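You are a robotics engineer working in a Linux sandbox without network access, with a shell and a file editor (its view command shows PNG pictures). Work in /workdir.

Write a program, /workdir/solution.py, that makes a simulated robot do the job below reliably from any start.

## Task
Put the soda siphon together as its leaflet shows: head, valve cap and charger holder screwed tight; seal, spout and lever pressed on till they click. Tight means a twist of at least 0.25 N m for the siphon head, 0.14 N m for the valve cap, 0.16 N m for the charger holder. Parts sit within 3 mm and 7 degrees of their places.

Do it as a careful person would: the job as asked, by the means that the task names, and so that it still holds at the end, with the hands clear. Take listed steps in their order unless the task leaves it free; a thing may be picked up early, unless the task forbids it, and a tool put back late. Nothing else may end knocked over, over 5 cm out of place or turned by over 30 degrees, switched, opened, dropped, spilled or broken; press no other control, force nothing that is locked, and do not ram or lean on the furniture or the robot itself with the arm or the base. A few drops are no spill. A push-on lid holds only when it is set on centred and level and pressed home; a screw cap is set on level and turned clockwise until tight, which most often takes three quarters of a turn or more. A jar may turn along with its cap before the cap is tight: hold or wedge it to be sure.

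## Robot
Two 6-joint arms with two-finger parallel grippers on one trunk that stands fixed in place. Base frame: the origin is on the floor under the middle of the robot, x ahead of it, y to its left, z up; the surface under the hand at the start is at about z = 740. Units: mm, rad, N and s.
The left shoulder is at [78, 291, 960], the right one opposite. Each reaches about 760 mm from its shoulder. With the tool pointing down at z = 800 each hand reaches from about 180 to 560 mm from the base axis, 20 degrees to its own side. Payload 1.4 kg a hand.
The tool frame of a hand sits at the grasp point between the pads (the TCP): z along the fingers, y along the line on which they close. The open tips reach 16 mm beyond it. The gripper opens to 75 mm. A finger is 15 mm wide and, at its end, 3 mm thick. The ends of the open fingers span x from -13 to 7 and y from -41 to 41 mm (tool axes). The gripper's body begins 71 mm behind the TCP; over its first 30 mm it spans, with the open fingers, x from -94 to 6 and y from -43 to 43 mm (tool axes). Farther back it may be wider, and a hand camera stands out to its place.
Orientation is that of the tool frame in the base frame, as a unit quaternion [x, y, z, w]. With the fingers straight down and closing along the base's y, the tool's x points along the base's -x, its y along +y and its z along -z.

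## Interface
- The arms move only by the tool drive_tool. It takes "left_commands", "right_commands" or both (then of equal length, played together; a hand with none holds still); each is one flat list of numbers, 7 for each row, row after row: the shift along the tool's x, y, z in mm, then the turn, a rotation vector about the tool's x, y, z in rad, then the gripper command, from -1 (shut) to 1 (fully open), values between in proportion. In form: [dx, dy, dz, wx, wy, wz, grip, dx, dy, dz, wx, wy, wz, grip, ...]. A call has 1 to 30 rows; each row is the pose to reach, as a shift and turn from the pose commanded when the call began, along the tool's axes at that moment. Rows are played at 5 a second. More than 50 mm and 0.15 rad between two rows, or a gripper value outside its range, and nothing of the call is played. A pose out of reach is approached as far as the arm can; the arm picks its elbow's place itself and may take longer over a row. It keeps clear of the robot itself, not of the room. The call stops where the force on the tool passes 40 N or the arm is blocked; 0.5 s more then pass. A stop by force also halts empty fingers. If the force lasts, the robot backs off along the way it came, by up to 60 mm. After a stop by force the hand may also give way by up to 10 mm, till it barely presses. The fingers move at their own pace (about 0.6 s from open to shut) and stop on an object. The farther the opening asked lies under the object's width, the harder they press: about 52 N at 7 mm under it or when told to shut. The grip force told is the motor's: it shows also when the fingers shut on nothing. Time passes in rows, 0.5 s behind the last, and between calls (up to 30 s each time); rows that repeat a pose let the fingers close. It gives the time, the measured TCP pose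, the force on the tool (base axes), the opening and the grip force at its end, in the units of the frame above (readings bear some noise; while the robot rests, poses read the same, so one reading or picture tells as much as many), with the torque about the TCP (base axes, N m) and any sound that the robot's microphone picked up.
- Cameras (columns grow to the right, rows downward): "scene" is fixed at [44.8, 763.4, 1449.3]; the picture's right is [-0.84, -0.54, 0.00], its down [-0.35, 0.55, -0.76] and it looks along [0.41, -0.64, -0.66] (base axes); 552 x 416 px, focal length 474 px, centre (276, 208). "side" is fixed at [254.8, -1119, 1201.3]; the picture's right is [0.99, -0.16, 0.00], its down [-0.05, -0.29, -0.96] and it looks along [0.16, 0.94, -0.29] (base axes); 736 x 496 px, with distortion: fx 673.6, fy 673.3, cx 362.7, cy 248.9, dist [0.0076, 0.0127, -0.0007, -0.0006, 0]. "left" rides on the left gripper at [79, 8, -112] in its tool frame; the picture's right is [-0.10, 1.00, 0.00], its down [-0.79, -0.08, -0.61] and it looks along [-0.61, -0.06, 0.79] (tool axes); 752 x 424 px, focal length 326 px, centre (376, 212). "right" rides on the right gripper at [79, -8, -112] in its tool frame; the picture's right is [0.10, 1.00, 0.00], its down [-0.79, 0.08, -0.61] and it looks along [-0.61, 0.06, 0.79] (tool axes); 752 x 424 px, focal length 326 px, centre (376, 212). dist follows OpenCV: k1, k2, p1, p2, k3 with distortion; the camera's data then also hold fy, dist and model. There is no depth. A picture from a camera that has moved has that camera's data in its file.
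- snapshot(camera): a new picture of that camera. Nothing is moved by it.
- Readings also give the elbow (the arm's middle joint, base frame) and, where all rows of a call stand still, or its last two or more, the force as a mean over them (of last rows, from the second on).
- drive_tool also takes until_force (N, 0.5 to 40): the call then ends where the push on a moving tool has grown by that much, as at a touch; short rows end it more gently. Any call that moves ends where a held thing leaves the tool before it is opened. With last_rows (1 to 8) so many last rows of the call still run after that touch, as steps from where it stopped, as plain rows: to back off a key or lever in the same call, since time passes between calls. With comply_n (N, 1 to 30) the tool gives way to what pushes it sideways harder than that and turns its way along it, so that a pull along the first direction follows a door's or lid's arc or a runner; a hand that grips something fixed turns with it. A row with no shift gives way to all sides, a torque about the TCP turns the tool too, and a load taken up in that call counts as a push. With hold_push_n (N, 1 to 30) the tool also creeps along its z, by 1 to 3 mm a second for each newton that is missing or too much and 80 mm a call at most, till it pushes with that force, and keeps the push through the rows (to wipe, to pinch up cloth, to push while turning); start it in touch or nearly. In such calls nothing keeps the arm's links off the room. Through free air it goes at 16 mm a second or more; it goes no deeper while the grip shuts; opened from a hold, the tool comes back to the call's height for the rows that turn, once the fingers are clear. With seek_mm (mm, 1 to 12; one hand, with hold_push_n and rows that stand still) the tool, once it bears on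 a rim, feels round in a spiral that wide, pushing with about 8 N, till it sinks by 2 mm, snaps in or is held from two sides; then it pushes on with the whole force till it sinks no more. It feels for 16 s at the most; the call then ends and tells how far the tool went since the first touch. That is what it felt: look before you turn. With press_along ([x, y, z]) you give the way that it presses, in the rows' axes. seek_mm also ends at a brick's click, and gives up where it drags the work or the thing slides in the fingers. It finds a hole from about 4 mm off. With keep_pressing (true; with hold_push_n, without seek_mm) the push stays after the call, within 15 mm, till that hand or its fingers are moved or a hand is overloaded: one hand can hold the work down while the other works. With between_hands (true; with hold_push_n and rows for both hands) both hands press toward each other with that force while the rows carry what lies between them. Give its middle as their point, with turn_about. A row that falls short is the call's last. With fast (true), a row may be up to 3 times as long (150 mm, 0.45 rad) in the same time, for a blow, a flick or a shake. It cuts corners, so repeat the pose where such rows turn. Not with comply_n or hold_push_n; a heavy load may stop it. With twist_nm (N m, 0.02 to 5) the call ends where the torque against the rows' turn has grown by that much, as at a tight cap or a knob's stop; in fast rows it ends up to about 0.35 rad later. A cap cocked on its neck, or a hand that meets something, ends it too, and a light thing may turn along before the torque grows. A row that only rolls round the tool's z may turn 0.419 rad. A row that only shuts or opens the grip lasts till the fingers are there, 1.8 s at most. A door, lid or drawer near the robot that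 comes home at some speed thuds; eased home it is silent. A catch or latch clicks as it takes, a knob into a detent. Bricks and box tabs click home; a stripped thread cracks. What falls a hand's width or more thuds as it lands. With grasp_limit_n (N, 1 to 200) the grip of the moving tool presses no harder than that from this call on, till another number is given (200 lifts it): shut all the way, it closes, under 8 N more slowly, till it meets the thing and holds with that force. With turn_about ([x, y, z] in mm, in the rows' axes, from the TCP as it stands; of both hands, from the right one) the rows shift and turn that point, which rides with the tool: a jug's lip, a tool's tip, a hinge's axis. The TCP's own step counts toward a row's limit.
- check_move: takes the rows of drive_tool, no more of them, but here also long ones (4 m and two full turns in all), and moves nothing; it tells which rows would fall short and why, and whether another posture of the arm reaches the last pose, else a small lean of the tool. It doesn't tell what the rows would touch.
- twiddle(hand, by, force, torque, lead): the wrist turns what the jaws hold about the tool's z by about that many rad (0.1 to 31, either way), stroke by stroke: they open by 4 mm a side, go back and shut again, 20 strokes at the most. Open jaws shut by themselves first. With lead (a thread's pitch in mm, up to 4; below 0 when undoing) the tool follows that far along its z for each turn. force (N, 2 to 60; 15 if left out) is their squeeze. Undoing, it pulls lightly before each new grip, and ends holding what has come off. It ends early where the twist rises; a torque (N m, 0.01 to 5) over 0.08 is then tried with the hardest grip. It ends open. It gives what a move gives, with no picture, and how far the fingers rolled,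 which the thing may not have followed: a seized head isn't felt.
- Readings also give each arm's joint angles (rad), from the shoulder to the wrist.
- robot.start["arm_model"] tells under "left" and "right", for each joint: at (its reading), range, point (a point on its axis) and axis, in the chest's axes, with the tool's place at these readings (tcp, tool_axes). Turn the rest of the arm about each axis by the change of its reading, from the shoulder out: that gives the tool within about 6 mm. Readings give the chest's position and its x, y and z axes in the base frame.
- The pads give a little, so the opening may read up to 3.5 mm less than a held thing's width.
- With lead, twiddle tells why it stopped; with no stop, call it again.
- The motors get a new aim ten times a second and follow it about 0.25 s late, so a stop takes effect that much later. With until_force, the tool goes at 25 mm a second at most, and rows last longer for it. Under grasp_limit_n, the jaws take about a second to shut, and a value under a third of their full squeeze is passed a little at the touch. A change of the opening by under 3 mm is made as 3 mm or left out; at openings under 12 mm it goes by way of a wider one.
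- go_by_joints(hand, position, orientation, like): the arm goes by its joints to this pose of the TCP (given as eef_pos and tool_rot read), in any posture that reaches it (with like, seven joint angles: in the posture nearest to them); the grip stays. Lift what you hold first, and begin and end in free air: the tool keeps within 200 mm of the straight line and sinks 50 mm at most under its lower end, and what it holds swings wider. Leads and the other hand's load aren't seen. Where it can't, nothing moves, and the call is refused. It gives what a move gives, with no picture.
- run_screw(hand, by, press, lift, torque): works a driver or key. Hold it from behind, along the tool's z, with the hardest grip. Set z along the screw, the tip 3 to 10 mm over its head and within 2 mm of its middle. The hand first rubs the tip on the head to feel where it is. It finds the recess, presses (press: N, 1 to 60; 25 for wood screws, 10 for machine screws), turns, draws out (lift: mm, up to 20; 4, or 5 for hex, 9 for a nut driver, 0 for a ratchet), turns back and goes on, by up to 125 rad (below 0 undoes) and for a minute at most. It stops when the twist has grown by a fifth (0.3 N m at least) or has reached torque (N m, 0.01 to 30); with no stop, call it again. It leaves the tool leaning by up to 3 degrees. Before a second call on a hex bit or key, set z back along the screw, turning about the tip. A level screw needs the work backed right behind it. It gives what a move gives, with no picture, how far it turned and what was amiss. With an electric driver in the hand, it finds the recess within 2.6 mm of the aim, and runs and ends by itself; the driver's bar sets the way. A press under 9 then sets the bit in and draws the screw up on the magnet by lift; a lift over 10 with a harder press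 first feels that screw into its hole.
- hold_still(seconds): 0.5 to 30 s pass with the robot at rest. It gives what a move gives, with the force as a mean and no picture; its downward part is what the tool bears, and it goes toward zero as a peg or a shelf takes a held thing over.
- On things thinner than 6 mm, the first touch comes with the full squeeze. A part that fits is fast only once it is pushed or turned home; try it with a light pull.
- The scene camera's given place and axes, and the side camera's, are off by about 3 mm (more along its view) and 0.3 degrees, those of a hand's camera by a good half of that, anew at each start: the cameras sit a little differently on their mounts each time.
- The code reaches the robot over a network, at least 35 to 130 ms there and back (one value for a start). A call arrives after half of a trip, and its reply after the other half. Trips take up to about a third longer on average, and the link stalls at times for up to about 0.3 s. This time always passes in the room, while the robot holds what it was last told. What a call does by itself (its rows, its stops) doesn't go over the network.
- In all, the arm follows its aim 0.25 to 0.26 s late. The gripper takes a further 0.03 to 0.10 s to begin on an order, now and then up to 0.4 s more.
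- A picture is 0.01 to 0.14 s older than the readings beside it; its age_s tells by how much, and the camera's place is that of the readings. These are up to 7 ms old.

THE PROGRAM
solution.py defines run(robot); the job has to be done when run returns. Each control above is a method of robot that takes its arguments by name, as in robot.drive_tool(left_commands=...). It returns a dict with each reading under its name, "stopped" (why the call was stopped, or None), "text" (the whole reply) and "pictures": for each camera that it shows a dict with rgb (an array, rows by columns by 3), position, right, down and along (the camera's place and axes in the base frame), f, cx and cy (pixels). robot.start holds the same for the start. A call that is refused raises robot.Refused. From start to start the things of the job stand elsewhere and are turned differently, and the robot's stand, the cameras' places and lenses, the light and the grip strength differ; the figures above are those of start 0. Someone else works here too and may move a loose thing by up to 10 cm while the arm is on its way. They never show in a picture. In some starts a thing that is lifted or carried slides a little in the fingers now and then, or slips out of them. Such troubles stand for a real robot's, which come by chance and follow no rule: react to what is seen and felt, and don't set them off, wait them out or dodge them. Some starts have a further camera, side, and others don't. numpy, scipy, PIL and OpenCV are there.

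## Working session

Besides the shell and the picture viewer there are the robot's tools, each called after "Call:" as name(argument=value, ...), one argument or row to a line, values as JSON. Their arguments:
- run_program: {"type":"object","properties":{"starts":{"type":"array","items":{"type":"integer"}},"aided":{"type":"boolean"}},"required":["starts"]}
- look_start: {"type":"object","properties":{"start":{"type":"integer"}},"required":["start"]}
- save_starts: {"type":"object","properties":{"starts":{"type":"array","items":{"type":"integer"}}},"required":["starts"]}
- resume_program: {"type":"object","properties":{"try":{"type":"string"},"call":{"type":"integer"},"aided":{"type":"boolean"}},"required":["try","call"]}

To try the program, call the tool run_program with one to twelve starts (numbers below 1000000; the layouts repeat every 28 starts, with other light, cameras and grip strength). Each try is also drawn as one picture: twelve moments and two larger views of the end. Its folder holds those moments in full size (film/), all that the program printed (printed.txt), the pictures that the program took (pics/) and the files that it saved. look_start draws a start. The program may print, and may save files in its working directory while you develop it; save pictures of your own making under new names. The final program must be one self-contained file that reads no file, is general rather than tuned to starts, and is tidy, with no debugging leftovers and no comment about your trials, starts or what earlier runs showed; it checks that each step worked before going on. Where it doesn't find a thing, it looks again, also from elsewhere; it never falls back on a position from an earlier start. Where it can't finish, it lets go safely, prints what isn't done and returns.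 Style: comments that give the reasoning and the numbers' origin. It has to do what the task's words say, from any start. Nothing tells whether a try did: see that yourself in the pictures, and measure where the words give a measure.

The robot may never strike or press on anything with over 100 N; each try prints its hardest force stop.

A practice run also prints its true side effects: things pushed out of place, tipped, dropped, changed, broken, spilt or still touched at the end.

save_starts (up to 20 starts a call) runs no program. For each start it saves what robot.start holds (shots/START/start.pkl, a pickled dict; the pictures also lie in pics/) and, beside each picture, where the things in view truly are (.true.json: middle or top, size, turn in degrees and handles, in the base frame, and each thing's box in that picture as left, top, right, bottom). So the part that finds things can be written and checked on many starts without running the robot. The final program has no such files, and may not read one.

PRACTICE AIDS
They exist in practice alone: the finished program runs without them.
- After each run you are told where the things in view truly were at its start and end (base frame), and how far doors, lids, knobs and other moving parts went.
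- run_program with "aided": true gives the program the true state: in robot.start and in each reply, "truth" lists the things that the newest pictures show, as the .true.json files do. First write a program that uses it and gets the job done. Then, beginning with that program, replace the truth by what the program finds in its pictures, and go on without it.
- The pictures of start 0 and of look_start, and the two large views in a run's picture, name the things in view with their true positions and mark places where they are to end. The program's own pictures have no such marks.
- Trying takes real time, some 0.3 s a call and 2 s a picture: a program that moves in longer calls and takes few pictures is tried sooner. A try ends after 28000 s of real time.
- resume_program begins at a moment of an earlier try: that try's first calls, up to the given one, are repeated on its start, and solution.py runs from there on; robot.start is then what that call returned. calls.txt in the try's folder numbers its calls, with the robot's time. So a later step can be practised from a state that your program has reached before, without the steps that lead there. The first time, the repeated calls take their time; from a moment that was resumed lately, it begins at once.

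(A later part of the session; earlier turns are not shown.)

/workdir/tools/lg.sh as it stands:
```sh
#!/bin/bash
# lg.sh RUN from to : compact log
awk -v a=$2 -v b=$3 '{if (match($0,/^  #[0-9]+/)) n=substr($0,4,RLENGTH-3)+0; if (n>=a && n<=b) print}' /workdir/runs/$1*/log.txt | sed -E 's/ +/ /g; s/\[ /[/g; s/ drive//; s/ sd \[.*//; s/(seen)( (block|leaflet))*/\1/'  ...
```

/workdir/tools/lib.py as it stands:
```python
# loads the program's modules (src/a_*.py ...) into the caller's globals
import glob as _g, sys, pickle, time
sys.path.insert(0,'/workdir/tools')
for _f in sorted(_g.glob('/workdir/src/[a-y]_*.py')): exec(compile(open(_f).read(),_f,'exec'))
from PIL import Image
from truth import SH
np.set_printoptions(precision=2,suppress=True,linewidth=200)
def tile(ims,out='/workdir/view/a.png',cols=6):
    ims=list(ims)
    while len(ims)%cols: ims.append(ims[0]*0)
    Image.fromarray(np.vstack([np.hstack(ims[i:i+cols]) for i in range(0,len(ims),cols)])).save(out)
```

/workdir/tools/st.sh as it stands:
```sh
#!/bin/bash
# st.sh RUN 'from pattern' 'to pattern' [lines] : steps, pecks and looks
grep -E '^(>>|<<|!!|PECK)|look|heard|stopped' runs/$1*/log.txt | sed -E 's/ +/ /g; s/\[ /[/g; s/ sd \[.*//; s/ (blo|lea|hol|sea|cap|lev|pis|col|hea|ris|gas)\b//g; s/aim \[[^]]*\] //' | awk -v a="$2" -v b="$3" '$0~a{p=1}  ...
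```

```bash
cd /workdir; cat tools/zm.py | head -30; bash tools/st.sh 045_start2893 '>> pick spring' '>> mount cap' 30 150
```

```text
# zm.py part mm RUN:n .. : raw zoomed crops round a part (believed outline dotted), 5 a row
exec(open('/workdir/tools/lib.py').read())
import glob
part,size=sys.argv[1],float(sys.argv[2]); ims=[]; K=300; dots='-d' in sys.argv
for a in [a for a in sys.argv[3:] if ':' in a]:
  r,ns=a.split(':'); d=glob.glob(f'/workdir/runs/*{r}*')[-1] if '_' not in r else glob.glob(f'/workdir/runs/{r}*')[0]
  for n in map(int,ns.split(',')):
    hand,T,P,G,seen=pickle.load(open(f'{d}/o{n:04d}.pkl','rb'))[:5]
    pic=Picture(dict(rgb=np.array(Image.open(f'{d}/r{n:04d}.png').convert('RGB')),f=326.2,cx=376,cy=212),T)
    m,_,z=part.partition('@'); W=apply(P[m],(0,0,float(z)) if z else SHAPES[m].middle); c=pic.project(W); k=K/size*apply(inv(T),W)[2]/326
    up=pic.project(W+UP)-c; ang=math.atan2(up[0],-up[1]); R=k*np.array([[math.cos(ang),math.sin(ang)],[-math.sin(ang),math.cos(ang)]]); M=np.c_[R,K/2-R@c]
    im=cv2.warpAffine(pic.rgb,M,(K,K),flags=cv2.INTER_CUBIC); im=(255*(im/255.)**.75).astype(np.uint8)
    if dots:
        others=[(SHAPES[o],P[o]) for o in P if o!=m]+[b for h in G for b in gripper(h,*G[h])]
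        for q in Outline(pic,SHAPES[m],P[m],others).uv@R.T+M[:,2]: cv2.circle(im,(int(q[0]*16),int(q[1]*16)),14,(255,0,255),-1,cv2.LINE_AA,4)
    cv2.putText(im,f'{d[-4:]}:{n}{hand[0]} {seen.get(m)}',(3,14),0,.5,(255,255,0),1); ims.append(im)
ims+=[np.zeros_like(ims[0])]*(-len(ims)%5 if len(ims)>5 else 0)
Image.fromarray(np.vstack([np.hstack(ims[i:i+5]) for i in range(0,len(ims),5)])).save('/workdir/view/a.png')
>> pick spring
 #703 look r seen SPRING 
 #705 look r seen SPRING 
 #711 look r seen SPRING | spring rel [1.65 364.43 -197.06 -0.9 -0.59]
>> carry spring
>> insert spring
 #717 look r seen HEAD SPRING | spring rel [0.73 -0.64 38.97 1.17 0.67]
 #718 look l seen HEAD | spring rel [0.72 -0.64 38.98 1.17 0.68]
 #721 look r seen HEAD SPRING | spring rel [0.55 0.68 30.81 -0.09 0.02]
 #722 look l seen HEAD | spring rel [0.54 0.67 30.82 -0.08 0.02]
PECK spring False from [-0.14 -0.1 30.41 -0.19 -0.01] to [4.06 0.81 24.02 -1.39 -0.33]
PECK spring False from [-0.14 -0. 26.15 0.63 0.19] to [2.78 0.46 23.56 -0.37 -0.09]
PECK spring False from [-0.4 -0.36 25.86 0.76 0.2 ] to [2.14 -0.09 23.38 -0.01 -0.06]
PECK spring False from [0.64 0.48 26.24 0.88 0.21] to [1.07 -0.02 23.09 0.42 0.14]
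PECK spring False from [-1.1 -0.02 25.54 0.66 0.19] to [0.32 -0.36 22.99 0.23 -0.02]
 #765 look r seen HEAD SPRING | spring rel [0.37 0.7 23.97 -0.23 -0.38]
 #766 look l seen HEAD | spring rel [0.32 0.68 24.07 -0.16 -0.37]
PECK spring False from [0.38 -0.19 24.8 0.29 -0.22] to [1.53 0.37 22.71 -0.61 -0.34]
PECK spring False from [-0.43 0.23 25.36 0.71 0.25] to [-0.65 1.09 22.03 0.25 0.17]
PECK spring False from [0.35 -0.88 24.22 0.37 0.13] to [0.9 0.22 21.73 -0.75 -0.12]
PECK spring False from [0.41 0.19 23.72 1.29 0.4 ] to [1.82 0.44 21.87 0.63 0.19]
PECK spring False from [-1.07 0.4 24.24 0.75 0.2 ] to [0.98 1.12 21.9 -0.03 0. ]
 #812 look r seen HEAD SPRING | spring rel [1.66 1.18 22.75 -2.55 -0.99]
 #813 look l seen HEAD | spring rel [1.62 1.17 22.81 -2.52 -0.97]
PECK spring True from [-0.07 -1.03 24.07 0.39 -0.14] to [0.03 -1.02 12.23 0.75 -0.09]
 #826 look r seen HEAD SPRING | spring rel [0.05 -0.76 12.25 -1.15 -0.51]
 #827 look l seen HEAD | spring rel [0.02 -0.77 12.29 -1.12 -0.5 ]
>> release spring
>> sits spring
 #830 look r seen HEAD 
```

```bash
cd /workdir; rm -f view/a.png; OPENBLAS_NUM_THREADS=1 python tools/zm.py spring 60 045_start2893:711,717,718,765,766,830 045_start2890:$(grep -A12 '>> insert spring' runs/045_start2890/log.txt | grep look | head -4 | sed -E 's/ *#([0-9]+).*/\1/' | paste -sd,) -d
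```

```text
(no output)
```

View /workdir/view/a.png

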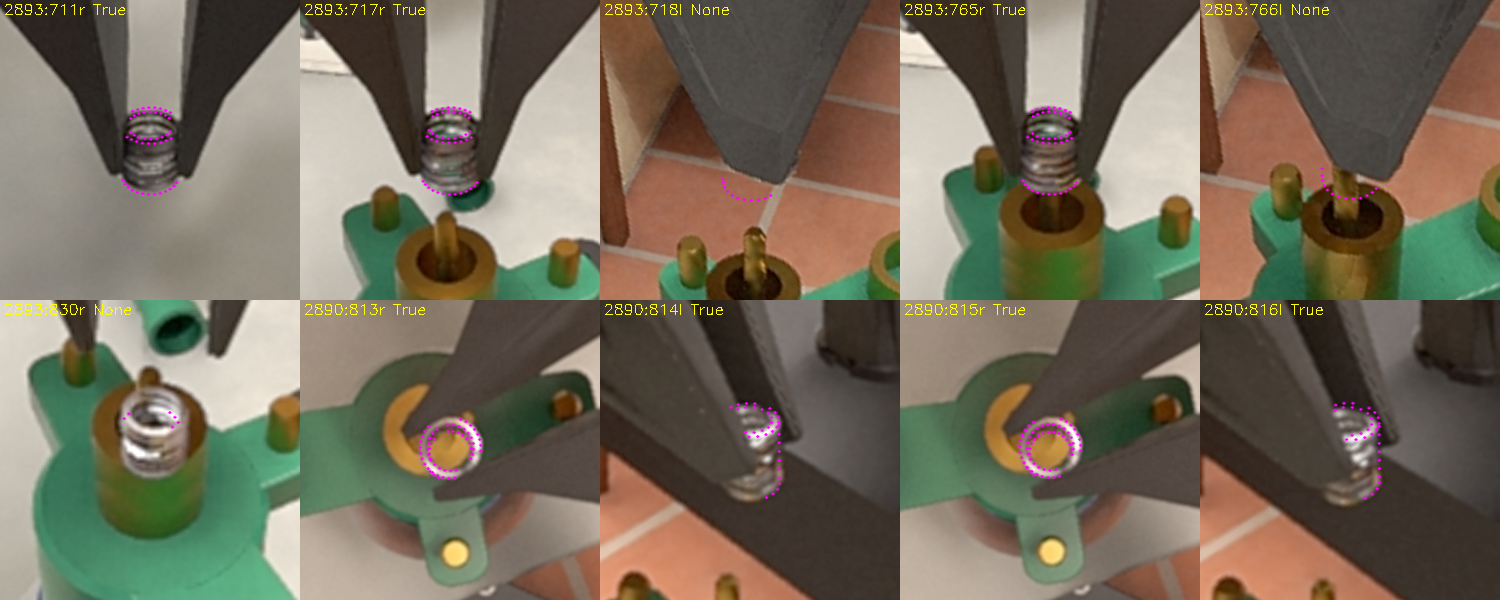

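```bash
cd /workdir; for r in runs/04[25]*; do s=$(grep "<< release spring" $r/log.txt | grep -oE "'spring': \(\[[^]]*\]" | tail -1); [ -n "$s" ] && echo $r $s $(grep -B6 "<< release spring" $r/log.txt | grep look | tail -2 | sed -E 's/ *#([0-9]+).*/\1/' | paste -sd,) $(grep -A6 -m1 '>> insert cap' $r/log.txt | grep look | head -2 | sed -E 's/ *#([0-9]+).*/\1/' | paste -sd,); done
```

```text
runs/042_start2818 'spring': ([388.0, -66.0, 965.0] 831,831 855,855
runs/042_start2820 'spring': ([352.0, 293.0, 965.0] 1737,1737 1762,1762
runs/042_start2861 'spring': ([123.0, 162.0, 52.0] 725,725 768,768
runs/045_start2884 'spring': ([407.0, 180.0, 979.0] 570,571 590,591
runs/045_start2886 'spring': ([335.0, 155.0, 979.0] 659,660 678,679
runs/045_start2890 'spring': ([353.0, -116.0, 965.0] 860,861 903,904
runs/045_start2891 'spring': ([382.0, 193.0, 979.0] 768,769 791,792
runs/045_start2893 'spring': ([327.0, -233.0, 979.0] 830,831 852,853
```

```bash
cd /workdir; rm -f view/a.png; OPENBLAS_NUM_THREADS=1 python tools/zm.py head@60 40 042_start2818:831,855 042_start2820:1737,1762 045_start2890:860,861,903 042_start2861:725,768 045_start2891:792
```

```text
(no output)
```

View /workdir/view/a.png

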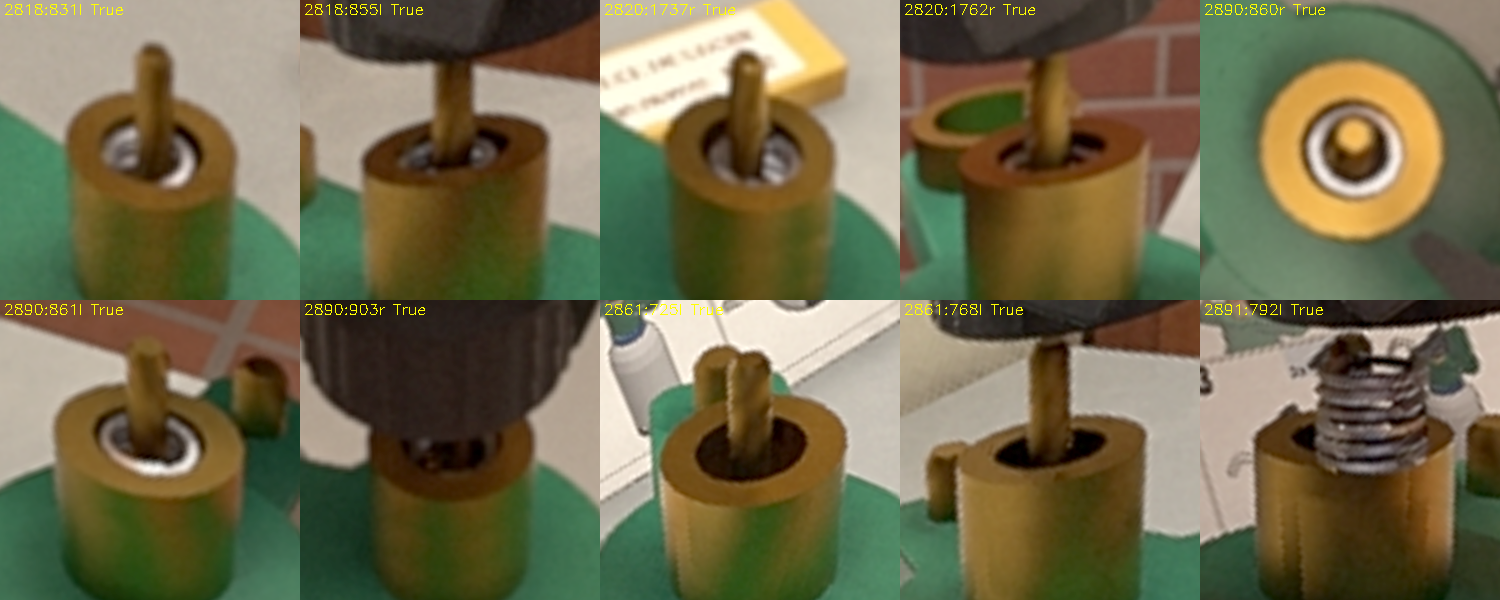

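```bash
cd /workdir; bash tools/st.sh 045_start2886 '>> insert seal' '>> mount charger' 200 190 | grep -vE '^>> (back_off|recover|orient)' | awk '!/^PECK/ || NR%3==0' | head -48; echo; bash tools/st.sh 045_start2892 '>> insert gasket' '>> mount head' 200 190 | grep -E 'release|sits|!!|True' | head -14
```

```text
>> insert seal
 #1042 look r seen HEAD SEAL | seal rel [-2.61 -0.53 23.09 -0.24 -0.68]
 #1043 look l seen HEAD SEAL | seal rel [-3.4 -2.18 23.7 -0.01 -0.29]
 #1046 look r seen HEAD SEAL | seal rel [0.36 2.5 15.53 0.04 -0.95]
 #1047 look l seen HEAD | seal rel [0.35 2.48 15.53 0.04 -0.94]
PECK seal True from [0.13 0.03 12.07 0.02 -0.4 ] to [-0.15 -0.65 8.72 0.04 -0.22]
 #1055 look r seen HEAD SEAL | seal rel [-0.37 -1.12 8.76 2.21 3.3 ]
 #1056 look l seen HEAD | seal rel [-0.39 -1.16 8.78 2.21 3.3 ]
>> release seal
>> sits seal
 #1059 look r seen HEAD | MISSED SEAL
 #1060 look l seen HEAD | MISSED SEAL
 #1061 look r seen HEAD 
 #1062 look l seen HEAD | MISSED SEAL
 #1068 look l seen HEAD SEAL 
 #1072 look l seen HEAD SEAL 
<< sits False False
!! release the seal doesn't sit as it should
!! mount the seal doesn't sit as it should
>> mount seal
>> sits seal
 #1076 look l seen HEAD SEAL 
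 #1080 look l seen HEAD SEAL 
<< sits False False
>> pick seal
 #1086 look r seen HEAD SEAL 
 #1088 look r seen HEAD SEAL 
 #1093 look r seen SEAL | seal rel [-0.19 -1.12 18.98 6.42 21.6 ]
>> carry seal
>> insert seal
 #1097 look r seen HEAD | seal rel [-2.12 0.37 28.26 -0.18 -0.88]
 #1098 look l seen HEAD SEAL | seal rel [-2.28 1.01 28.18 -0.51 -0.36]
 #1101 look r seen HEAD | seal rel [-0.53 -0.03 13.27 -0.41 -0.49]
 #1102 look l seen HEAD | seal rel [-0.53 -0.03 13.23 -0.42 -0.5 ]
PECK seal False from [-0.27 -0.37 11.1 0.45 -0.05] to [-1.18 1.74 8.1 0.32 -0.61]
PECK seal False from [-0.63 0.12 10.52 0.05 0.15] to [-0.7 0.53 8.01 -0.61 -0.24]
 #1139 look r seen HEAD | seal rel [0.55 0.02 8.87 -0.51 -0.43]
 #1140 look l seen HEAD | seal rel [2.27 -1.3 8.85 -0.52 -0.42]
PECK seal False from [0.28 -0.44 10.63 0.42 0.42] to [0.52 -0.1 7.64 0.38 -0.24]
PECK seal False from [0.52 -0.22 10.9 0.02 0.29] to [0.93 0.85 7.47 0.03 -0.17]
 #1184 look r seen HEAD | seal rel [-1.76 0.53 8.92 0.06 -0.39]
 #1185 look l seen HEAD | seal rel [-1.76 0.52 8.92 0.06 -0.39]
PECK seal False from [-0.97 -0.37 12.51 0.13 0.3 ] to [-1.36 0.18 8.42 0.1 0.07]
 #1230 look r seen HEAD | seal rel [-1. -1.43 9.3 0.27 0.13]
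 #1231 look l seen HEAD | seal rel [-0.99 -1.44 9.3 0.27 0.13]
PECK seal False from [0.47 0.28 10.47 0.02 0.23] to [1. 1.99 8.48 -0.33 -0.43]
PECK seal False from [0.48 0.96 10.32 0.09 0.33] to [0.2 1.98 7.07 -0.17 -0.07]
!! insert the seal doesn't go in

PECK gasket True from [-0.94 0.6 5.27 0.22 -0.45] to [-0.97 -1.21 0.78 0.16 -0.04]
>> release gasket
>> sits gasket
<< sits False False
!! release the gasket doesn't sit as it should
!! mount the gasket doesn't sit as it should
>> sits gasket
<< sits False False
PECK gasket True from [-0.87 -0.4 7.7 -0.07 -0.14] to [-0.85 0.11 3.71 -0.02 -0.21]
>> release gasket
>> sits gasket
<< sits False False
!! release the gasket doesn't sit as it should
!! mount the gasket doesn't sit as it should
```

```bash
cd /workdir; grep -h "<< release gasket" runs/04[25]*/log.txt | sed -E 's/ +/ /g; s/, .head.*//' | cut -c1-140; rm -f view/a.png; OPENBLAS_NUM_THREADS=1 python tools/zm.py gasket 60 045_start2892:$(grep -A400 '>> release gasket' runs/045_start2892/log.txt | grep -B30 '<< sits False' | grep -E 'look.*GASKET' | sed -E 's/ *#([0-9]+).*/\1/' | head -10| paste -sd,) -d
```

```text
<< release gasket [-0.1 0.9 1.9 -0.2 -0.5] yaw -101.8 {'gasket': ([387.0, -65.0, 937.0], [933.0, 940.0], 1, -130.0)
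<< release gasket [0.4 0. 2.6 3.2 2.8] yaw -46.7 {'gasket': ([331.0, 69.0, 937.0], [932.0, 941.0], 4, 149.0)
<< release gasket [ 0.4 0.1 0.6 -2.3 -3.2] yaw 129.9 {'gasket': ([344.0, 287.0, 935.0], [931.0, 940.0], 4, 77.0)
<< release gasket [-0.1 -0.5 2. -0.7 -0.1] yaw -93.0 {'gasket': ([340.0, 150.0, 937.0], [933.0, 940.0], 1, 132.0)
<< release gasket [ 0.9 -0.6 1.7 0.2 -1. ] yaw 162.1 {'gasket': ([294.0, 86.0, 936.0], [933.0, 940.0], 1, 154.0)
<< release gasket [ 1.2 -0.6 0.5 -0.2 -0.3] yaw 34.7 {'gasket': ([372.0, 81.0, 935.0], [932.0, 938.0], 1, 71.0)
<< release gasket [ 0.5 0.2 1.1 -0.4 -0. ] yaw -74.5 {'gasket': ([414.0, 175.0, 936.0], [932.0, 939.0], 1, -177.0)
<< release gasket [ 0.1 1.2 1.7 0.8 -0.4] yaw -39.9 {'gasket': ([342.0, 152.0, 936.0], [932.0, 939.0], 1, 34.0)
<< release gasket [ 1.5 -0.3 2.4 -2.7 -3.3] yaw 19.0 {'gasket': ([395.0, -81.0, 936.0], [932.0, 941.0], 3, 171.0)
<< release gasket [ 0.5 -0.4 1.6 1.2 -2.5] yaw -59.6 {'gasket': ([379.0, 98.0, 936.0], [932.0, 940.0], 3, -52.0)
<< release gasket [-1.2 -0.4 2.2 -0.5 2.8] yaw -92.2 {'gasket': ([342.0, -120.0, 936.0], [932.0, 940.0], 3, -54.0)
<< release gasket [ 0.8 0.9 2.3 1.1 -0. ] yaw 162.0 {'gasket': ([394.0, 192.0, 936.0], [933.0, 940.0], 1, 80.0)
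<< release gasket [ 0.3 0.1 1.9 -0.4 -0. ] yaw 11.1 {'gasket': ([394.0, -210.0, 936.0], [933.0, 939.0], 0, 13.0)
<< release gasket [ 0.1 -0.7 2.2 -0.7 0.8] yaw 59.4 {'gasket': ([335.0, -230.0, 937.0], [933.0, 940.0], 1, -62.0)
```

View /workdir/view/a.png

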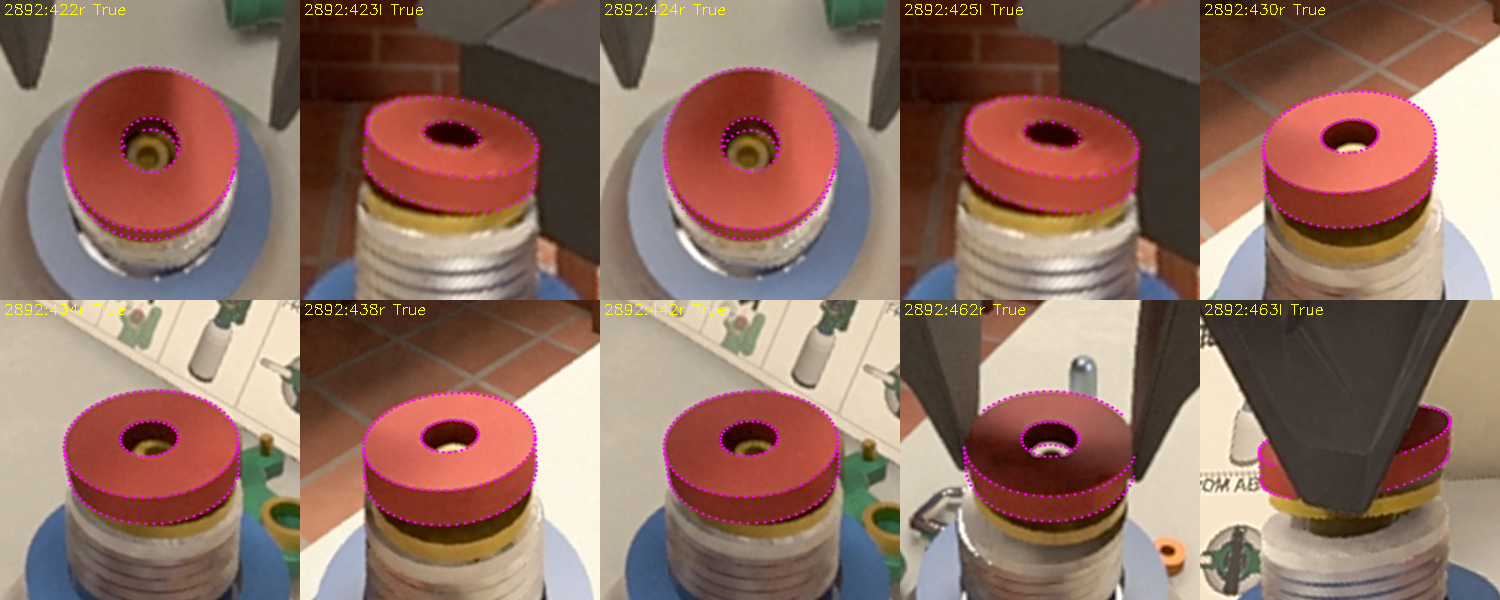

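```bash
cd /workdir; grep -hoE "\[['\"].*" runs/04[25]*/log.txt | tr ',' '\n' | sed -E "s/[0-9.-]+/N/g; s/^[][ '\"]*//; s/[]'\"]*$//" | grep -v "out of reach\|stops so far" | cut -c1-110 | sort | uniq -c | sort -rn | head -24; grep -nE "thud|left the|slip|slid|leaves" runs/04[25]*/log.txt | sed -E 's/ +/ /g; s/runs.04._start//; s/.log.txt:[0-9]+://; s/(n[0-9]+) \[[^]]*\]/\1/; s/ F \[.* w / w /' | cut -c1-170 | head -24
```

```text
    724 the hardest at N N
     72 approached as far as the arm can: row N (row N: the arm would meet the other arm; short by N mm and N rad)
     28 approached as far as the arm can: row N (row N: joint N
     28 N at its end (N is at the shoulder); short by N mm and N rad)
     14 thud
     14 stopped in row N (left hand): the torque grew by the amount asked; the commanded pose is now the measured one
     14 approached as far as the arm can: row N (row N: the arm would meet the robot's body; short by N mm and N rad)
     10 stopped in row N (right hand): the torque grew by the amount asked; the commanded pose is now the measured one
     10 heard: thud
      7 heard: snap
      5 approached as far as the arm can: row N (row N: joint N at its end (N is at the shoulder); short by N mm and N
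      2 stopped in row N (right hand): the force on the tool passed its limit at N N (the readings are from after the 
      1 stopped in row N (right hand): the held thing left the tool; the commanded pose is now the measured one
      1 stopped in row N (right hand): the arm was blocked (arm near the robot's body); the commanded pose is now the 
      1 approached as far as the arm can: row N (row N: the arm is stretched; short by N mm and N rad)
      1 approached as far as the arm can: row N (row N: the arm can't take that pose from this posture; short by N mm 
2818 #1711 2998.2 drive r n6 -> [349.4, -33.9, 1102.4] w 30.2 0.1 ['heard: thud, thud, thud', 'stops so far: 1, the hardest at 47 N']
2825 #420 818.4 drive r n15 -> [468.3, 48.8, 871.2] w 0.0 27.0 ['heard: thud', 'stopped in row 11 (right hand): the held thing left the tool; the commanded pose is now th
2861 #722 1098.7 drive r n3 -> [363.9, 79.4, 996.4] w 18.0 0.0 ['heard: thud, thud']
2884 #777 1250.1 drive l n9 -> [444.5, 161.9, 1122.4] w 29.1 29.5 ['heard: thud, thud, thud']
2886 #699 1135.6 drive l n4 -> [337.9, 151.1, 995.1] w 29.3 26.0 ['heard: thud, thud, thud, thud']
2888 #663 1023.5 drive r n16 -> [381.6, -323.5, 1041.7] w 22.3 26.8 ['heard: thud, thud']
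2888 #664 1027.1 drive r n15 -> [305.5, -438.9, 1032.2] w 22.3 26.6 ['heard: thud']
2889 #721 1174.3 drive r n3 -> [370.1, 96.7, 998.5] w 18.0 0.0 ['heard: thud, thud, thud']
2891 #1122 1604.8 drive r n6 -> [362.7, 144.4, 1099.4] w 31.0 26.5 ['heard: thud']
2894 #256 415.3 drive l n3 -> [336.1, 59.7, 945.6] w 36.7 0.1 ['heard: thud, thud, thud, thud']
```

```bash
cd /workdir; for r in 045_start2886 045_start2890 042_start2818; do echo == $r; grep -E '^(>> (press|turn_siphon)|<< (push|press|screw|tighten)|!!)' runs/$r/log.txt | sed -E 's/ +/ /g; s/\[ /[/g; s/np.float64//g; s/np.True_/T/; s/np.False_/F/' | awk '/screw cap/{p=1} p' | grep -v '^!! mount' | cut -c1-175 | head -26; done
```

```text
== 045_start2886
<< screw cap [-0.1 0.1 0.2 0.4 0.1] yaw 151.9 {'cap': ([341.0, 152.0, 971.0], [963.0, 978.0], 0, -20.0), 'head': ([343.0, 139.0, 942.0], [911.0, 973.0], 0, -124.0)}
>> turn_siphon 120
>> press spout
<< push None True
<< press spout [-0.2 0.7 -1.3 0.9 -1.5] yaw 1.0 {'spout': ([365.0, 97.0, 970.0], [951.0, 988.0], 0, 118.0), 'head': ([326.0, 154.0, 942.0], [911.0, 973.0], 0, 116.0)}
!! release the seal doesn't sit as it should
!! insert the seal doesn't go in
>> press seal
<< push None True
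<< press seal [0.1 -0.1 0.5 -0.5 0.7] yaw -49.0 {'seal': ([315.0, 198.0, 956.0], [951.0, 961.0], 0, -66.0), 'head': ([325.0, 155.0, 942.0], [911.0, 973.0], 0, 114.0)}
<< tighten (12.887912486928272, True) False
<< screw holder [0.1 -0.8 0.3 0.1 0.7] yaw 67.8 {'holder': ([316.0, 198.0, 988.0], [951.0, 1024.0], 0, 177.0), 'head': ([324.0, 155.0, 942.0], [911.0, 973.0], 0, 112.0)}
>> press lever
<< push None True
<< press lever [0.2 0. -0.2 0.2 -0.7] yaw 0.7 {'lever': ([338.0, 151.0, 973.0], [951.0, 995.0], 0, 113.0), 'head': ([324.0, 155.0, 942.0], [911.0, 973.0], 0, 112.0)}
== 045_start2890
<< screw cap [-0.1 -0.1 0.2 0.5 0.3] yaw -53.7 {'cap': ([352.0, -116.0, 970.0], [963.0, 978.0], 0, 8.0), 'head': ([345.0, -105.0, 942.0], [911.0, 973.0], 0, 79.0)}
>> press spout
!! press there is no clear way for the right arm
>> press spout
<< push None True
<< press spout [-0.6 0.3 -0.1 -0. -1. ] yaw -0.2 {'spout': ([342.0, -175.0, 969.0], [951.0, 988.0], 0, 81.0), 'head': ([345.0, -105.0, 942.0], [911.0, 973.0], 0, 80.0)}
>> press seal
<< push None True
<< press seal [0. -0.1 0.6 -0.2 0.6] yaw -99.4 {'seal': ([361.0, -66.0, 956.0], [951.0, 961.0], 0, 116.0), 'head': ([345.0, -106.0, 942.0], [911.0, 973.0], 0, 80.0)}
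!! screw the right arm was held back
!! screw the right arm was held back
!! screw the right arm was held back
!! inspect the right arm was held back
!! seek the right arm was held back
!! recover the right arm was held back
!! inspect the right arm was held back
!! seek the right arm was held back
!! recover the right arm was held back
!! inspect the right arm was held back
!! seek the right arm was held back
!! recover the right arm was held back
!! inspect the right arm was held back
!! seek the right arm was held back
!! recover the right arm was held back
== 042_start2818
<< screw cap [-0.3 -0.2 -1.3 0.5 -0.1] yaw 129.0 {'cap': ([388.0, -67.0, 971.0], [963.0, 978.0], 0, -160.0), 'head': ([398.0, -60.0, 942.0], [911.0, 973.0], 0, -9.0)}
>> press spout
!! press the right arm was stopped
>> press spout
!! straighten the spout doesn't come to point the right way
!! press the spout doesn't come to point the right way
>> press spout
<< push None True
<< press spout [0.1 0.8 -0.1 -1.5 -0.8] yaw -1.5 {'spout': ([330.0, -55.0, 970.0], [951.0, 988.0], 0, -14.0), 'head': ([399.0, -60.0, 942.0], [911.0, 973.0], 0, -11.0)}
>> press seal
<< push None False
!! press the seal doesn't click
>> press seal
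<< push None True
<< press seal [0.2 -0. -0.4 -0.8 -0.5] yaw 111.1 {'seal': ([439.0, -77.0, 956.0], [951.0, 961.0], 0, 5.0), 'head': ([399.0, -60.0, 942.0], [911.0, 973.0], 0, -11.0)}
<< tighten (14.509958260941277, False) False
<< tighten (9.72689644060574, True) False
<< screw holder [-0. -0.7 -0.5 -0.1 -0.3] yaw 131.1 {'holder': ([441.0, -78.0, 988.0], [951.0, 1024.0], 0, 138.0), 'head': ([403.0, -57.0, 942.0], [911.0, 973.0], 0, -17.0)}
>> press lever
!! press the bottle isn't where it was
!! seek the bottle is nowhere to be seen
!! recover the bottle is nowhere to be seen
!! seek the bottle is nowhere to be seen
!! recover the bottle is nowhere to be seen
!! seek the bottle is nowhere to be seen
!! recover the bottle is nowhere to be seen
```

```bash
cd /workdir; bash tools/lg.sh 042_start2818 1690 1711 160
```

```text
 #1690 2959.7 r n4 [-1.01 -6.55 2.17 0. -0.01 -0.01 -1. ] -> [375.3, -83.2, 1008.3] F [-1.2, 0.3, 2.3] M [-0.04, 0.01, -0.01] w 6.1 46.5 ['stops so far: 1, the 
 #1692 look r seen HEAD cap LEVER | lever rel [2.84 1.33 16.96 -0.59 -0.03]
 #1692 look l seen HEAD | MISSED hol | lever rel [2.54 1.46 16.98 -0.4 -0.13]
 #1693 2963.9 r n6 [-1.4 -2.34 -3.5 0.01 -0.03 -0.01 -1. ] -> [371.2, -84.1, 1005.1] F [0.9, 0.4, -2.5] M [-0.03, 0.0, 0.03] w 6.1 47.0 ['stops so far: 1, the h
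 #1694 2964.9 r n2 [0.33 -0.06 0.11 0. 0. 0. -1. ] -> [371.2, -84.1, 1005.2] F [0.7, -0.3, -2.0] M [0.0, 0.02, 0.03] w 6.1 46.9 ['stops so far: 1, the hardest a
 #1695 2965.9 r n2 [0.33 -0.11 0.11 0. 0. 0. -1. ] -> [371.4, -83.6, 1005.5] F [-0.4, -2.2, -1.2] M [-0.01, -0.01, 0.01] w 6.1 46.5 ['stops so far: 1, the harde
 #1696 2967.1 r n3 [0.06 -2.5 0.18 0. 0. 0. -1. ] -> [371.1, -83.5, 1002.5] F [0.3, 0.0, 1.7] M [-0.08, 0.02, 0.03] w 6.1 47.5 ['stops so far: 1, the hardest at
 #1697 2968.3 r n3 [0.18 -2.49 0.27 0. 0. 0. -1. ] -> [372.0, -83.2, 1000.7] F [-0.1, -0.5, 2.7] M [-0.08, 0.07, 0.02] w 6.1 47.3 ['stops so far: 1, the hardest
 #1698 2969.5 r n3 [-0.1 -2.51 -0.01 0. 0. 0. -1. ] -> [371.4, -83.6, 999.2] F [0.3, -0.3, 2.8] M [0.02, -0.01, -0.03] w 6.1 47.5 ['stops so far: 1, the hardest
 #1699 2970.7 r n3 [-0.13 -2.5 0.07 0. 0. 0. -1. ] -> [372.0, -84.1, 996.2] F [-1.0, 0.1, 1.5] M [-0.04, 0.01, -0.03] w 6.1 46.8 ['stops so far: 1, the hardest 
 #1700 2971.9 r n3 [0.08 -1.51 -0.25 0. 0. 0. -1. ] -> [371.4, -83.0, 993.8] F [-0.5, -0.6, 2.3] M [-0.09, 0.04, 0.05] w 6.1 46.7 ['stops so far: 1, the hardest
PECK lever True aim [0. 0.] from [-0.26 0.11 14.1 -0.01 0.12] to [0.05 0.61 2.48 -0.03 0.21]
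 #1702 look r seen HEAD cap LEVER | lever rel [1.3 -0.39 2.82 -0.09 0.37]
 #1702 look l seen HEAD cap LEVER | MISSED hol | lever rel [3. -0.62 2.07 0.44 1.05]
>> release lever
 #1703 2975.9 r n3 [0. 0. 0. 0. 0. 0. -0.67] -> [371.6, -82.9, 994.7] F [-0.5, 0.3, 1.6] M [-0.07, -0.01, 0.01] w 12.2 0.1 ['stops so far: 1, the hardest at 47 
 #1704 2977.3 r n4 [-0.38 -2.65 -34.56 0.02 -0.01 -0. -0.67] -> [339.3, -74.0, 989.3] F [1.0, 2.9, -2.1] M [-0.03, 0.03, 0.02] w 12.2 0.0 ['stops so far: 1, the
>> sits lever
 #1706 look r seen LEVER | MISSED cap
 #1706 look l seen HEAD hol LEVER 
 #1708 look r seen LEVER 
 #1708 look l seen HEAD hol LEVER 
<< sits True False
<< release lever [0.3 0.9 -0.8 -0.9 -1.9] yaw -20.3 {'lever': ([378.0, -58.0, 973.0], [949.0, 997.0], 3, -41.0), 'head': ([403.0, -57.0, 942.0], [911.0, 973.0],
CHECKPOINT 1708_press_lever 1708
>> press lever
 #1709 2991.6 l n14 [-90.56 50.87 -197.98 0.17 -0.67 0.61 1. ] -> [426.5, 226.8, 981.0] F [5.3, 0.6, 0.7] M [-0.05, -0.01, 0.04] w 75.1 0.1 ['stops so far: 1, t
 #1710 2995.0 l n14 [-56.23 172.15 -149.22 -0.45 -0.37 0.45 1. ] -> [308.6, 421.5, 1030.7] F [2.2, 0.5, 1.5] M [-0.04, -0.08, 0.05] w 75.1 0.0 ['stops so far: 1
 #1711 2998.2 r n6 [37.95 112.2 -7.78 -0.04 0.05 0.1 -0.21] -> [349.4, -33.9, 1102.4] F [1.2, -0.3, -2.0] M [-0.05, -0.01, -0.07] w 30.2 0.1 ['heard: thud, thud
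```

```bash
cd /workdir; n=$(grep -n -m1 "passed its limit" runs/042_start2818/log.txt | cut -d: -f1); sed -n "$((n-16)),$((n+1))p" runs/042_start2818/log.txt | sed -E 's/ +/ /g; s/\[ /[/g; s/ drive//; s/ sd \[.*//; s/ M \[[^]]*\]//' | cut -c1-170; grep -l "passed its limit" runs/04[25]*/log.txt; grep -h -B2 "passed its limit" runs/045*/log.txt | sed -E 's/ +/ /g; s/\[ /[/g; s/ drive//; s/ M \[[^]]*\]//' | cut -c1-150
```

```text
 #1085 look r seen HEAD blo cap SPOUT 
 #1086 1947.2 r n7 [18.27 -113.87 -79.38 0. 0. 0. 1. ] -> [332.2, -32.5, 1110.7] F [1.4, -0.6, -1.1] w 74.5 0.0 
 #1087 1952.0 r n21 [21.01 44.01 25.05 -0.61 -1.05 -0.21 1. ] -> [324.5, -61.3, 1064.8] F [-0.1, 0.8, -1.2] w 74.5 0.0 
 #1088 1953.3 r n4 [32. 22.16 47.41 -0. -0.01 0. 1. ] -> [325.9, -62.1, 1004.4] F [3.3, 1.6, 2.5] w 74.5 0.1 
 #1089 look r seen cap SPOUT 
<< sits True False
<< release spout [0.8 0. 5.1 -2.6 -8.9] yaw 65.8 {'spout': ([337.0, -80.0, 969.0], [947.0, 991.0], 6, 56.0), 'head': ([398.0, -60.0, 942.0], [911.0, 973.0], 0, -9.0)}
CHECKPOINT 1089_press_spout 1089
>> press spout
 #1090 1956.5 r n4 [-31.21 -23.6 -45.48 0. 0. 0. -0.22] -> [326.1, -59.5, 1065.4] F [-2.4, -2.2, -1.7] w 40.0 0.0 
 #1091 1961.0 r n18 [34.01 32.97 20.91 0.17 0.43 1.2 -0.22] -> [321.0, -79.9, 1018.8] F [2.9, 2.3, 2.5] w 29.6 0.0 
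 #1092 1964.9 r n17 [-15.17 -4.1 32.58 0.38 -0.01 0.96 -0.22] -> [330.1, -69.8, 998.4] F [-0.9, -1.3, 15.0] w 29.6 1.1 
 #1093 1970.4 l n22 [180.18 -357.37 37.69 0.39 1.09 -0.31 1. ] -> [316.3, 28.4, 954.6] F [-1.4, 0.6, 0.4] w 75.1 0.0 
 #1095 look r seen HEAD blo hol sea lev SPOUT 
 #1095 look l seen HEAD cap SPOUT 
 #1096 1978.0 r n16 [-6.95 1.69 9.74 -0.26 -0.13 -0.5 -0.22] -> [332.3, -77.4, 993.2] F [-10.7, -4.9, 31.5] w 29.6 0.6 
 #1097 1979.0 r n15 [-11.4 1.23 12.43 -0.24 -0.13 -0.42 -0.22] -> [336.9, -80.9, 996.6] F [-1.4, -2.7, 4.5] w 29.9 0.8 ['stops so far: 1, the hardest at 47 N', 'stopped i
!! press the right arm was stopped
runs/042_start2818/log.txt
runs/042_start2861/log.txt
```

```bash
cd /workdir; bash tools/st.sh 045_start2894 '>> pick collar' '>> mount sleeve' 24 130; echo; grep -E '^(>> (mount|turn_siphon|set_down|seek)|!!)|thud' runs/045_start2889/log.txt | awk '/mount spring/{p=1} p' | grep -v '^!! mount' | sed -E 's/ +/ /g' | cut -c1-60 | head -20 | tr '\n' '|'; tail -5 runs/045_start2889/printed.txt
```

```text
>> pick collar
 #60 look l seen 
 #62 look l seen 
 #72 look l seen | MISSED COLLAR | collar rel [308.88 408. -137.25 0.26 0.11]
>> carry collar
>> insert collar
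 #80 look l seen COLLAR BOTTLE | collar rel [3.36 3.17 41.86 -0.27 -0.37]
 #81 look r seen BOTTLE | MISSED COLLAR | collar rel [3.51 3.19 41.77 -0.29 -0.4 ]
 #84 look l seen COLLAR BOTTLE | collar rel [1.04 1.07 32.08 -0.13 0.22]
 #85 look r seen BOTTLE | MISSED COLLAR | collar rel [1.01 1.06 32.1 -0.12 0.22]
PECK collar False from [-0.14 -0.19 29.85 0.08 -0.08] to [1.64 0.41 21.23 -1.09 -0.32]
PECK collar False from [-0.32 -0.65 24.19 -0.25 0.5 ] to [1.16 0.31 21.28 -1.04 0.64]
PECK collar False from [-0.35 -0.25 23.83 0.6 -0.03] to [1.07 0.24 20.76 0.14 -0.23]
PECK collar False from [0.07 0.11 22.5 0.67 0.23] to [1.33 0.37 20.81 -0.09 0.19]
PECK collar False from [-1.34 0.17 23.07 0.66 0.34] to [1.39 0.84 20.59 -0.24 -0.05]
 #132 look l seen BOTTLE | MISSED COLLAR | collar rel [2.54 0.77 21.58 -0.22 0.02]
 #133 look r seen | MISSED COLLAR | collar rel [2.55 0.77 21.58 -0.22 0.02]
 #134 look l seen BOTTLE | MISSED COLLAR | collar rel [2.62 0.78 21.52 -0.21 0.03]
 #135 look r seen | MISSED COLLAR | collar rel [2.62 0.78 21.52 -0.21 0.02]
!! insert the collar has turned in the fingers
!! mount the collar has turned in the fingers
>> back_off
>> recover
>> mount collar

>> mount spring| #721 1174.3 drive r n3 [ 0. 0. 0. 0. 0. 0. -0.53] -> [370.1|!! release the spring doesn't sit as it should|>> mount spring|!! pick the bottle isn't where it was|>> seek bottle|>> seek spring|>> mount spring|>> seek bottle|>> seek spring|>> mount spring|>> seek spring|!! seek the spring is nowhere to be seen|!! recover the spring is nowhere to be seen|>> seek spring|!! seek the spring is nowhere to be seen|!! recover the spring is nowhere to be seen|>> seek bottle|>> seek spring|!! seek the spring is nowhere to be seen|Setback: the spring is nowhere to be seen.
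Setback: the spring is nowhere to be seen.
Setback: the spring is nowhere to be seen.
Not done: spring, cap, spout, seal, charger, holder, lever
time 1851.7 calls 942
```

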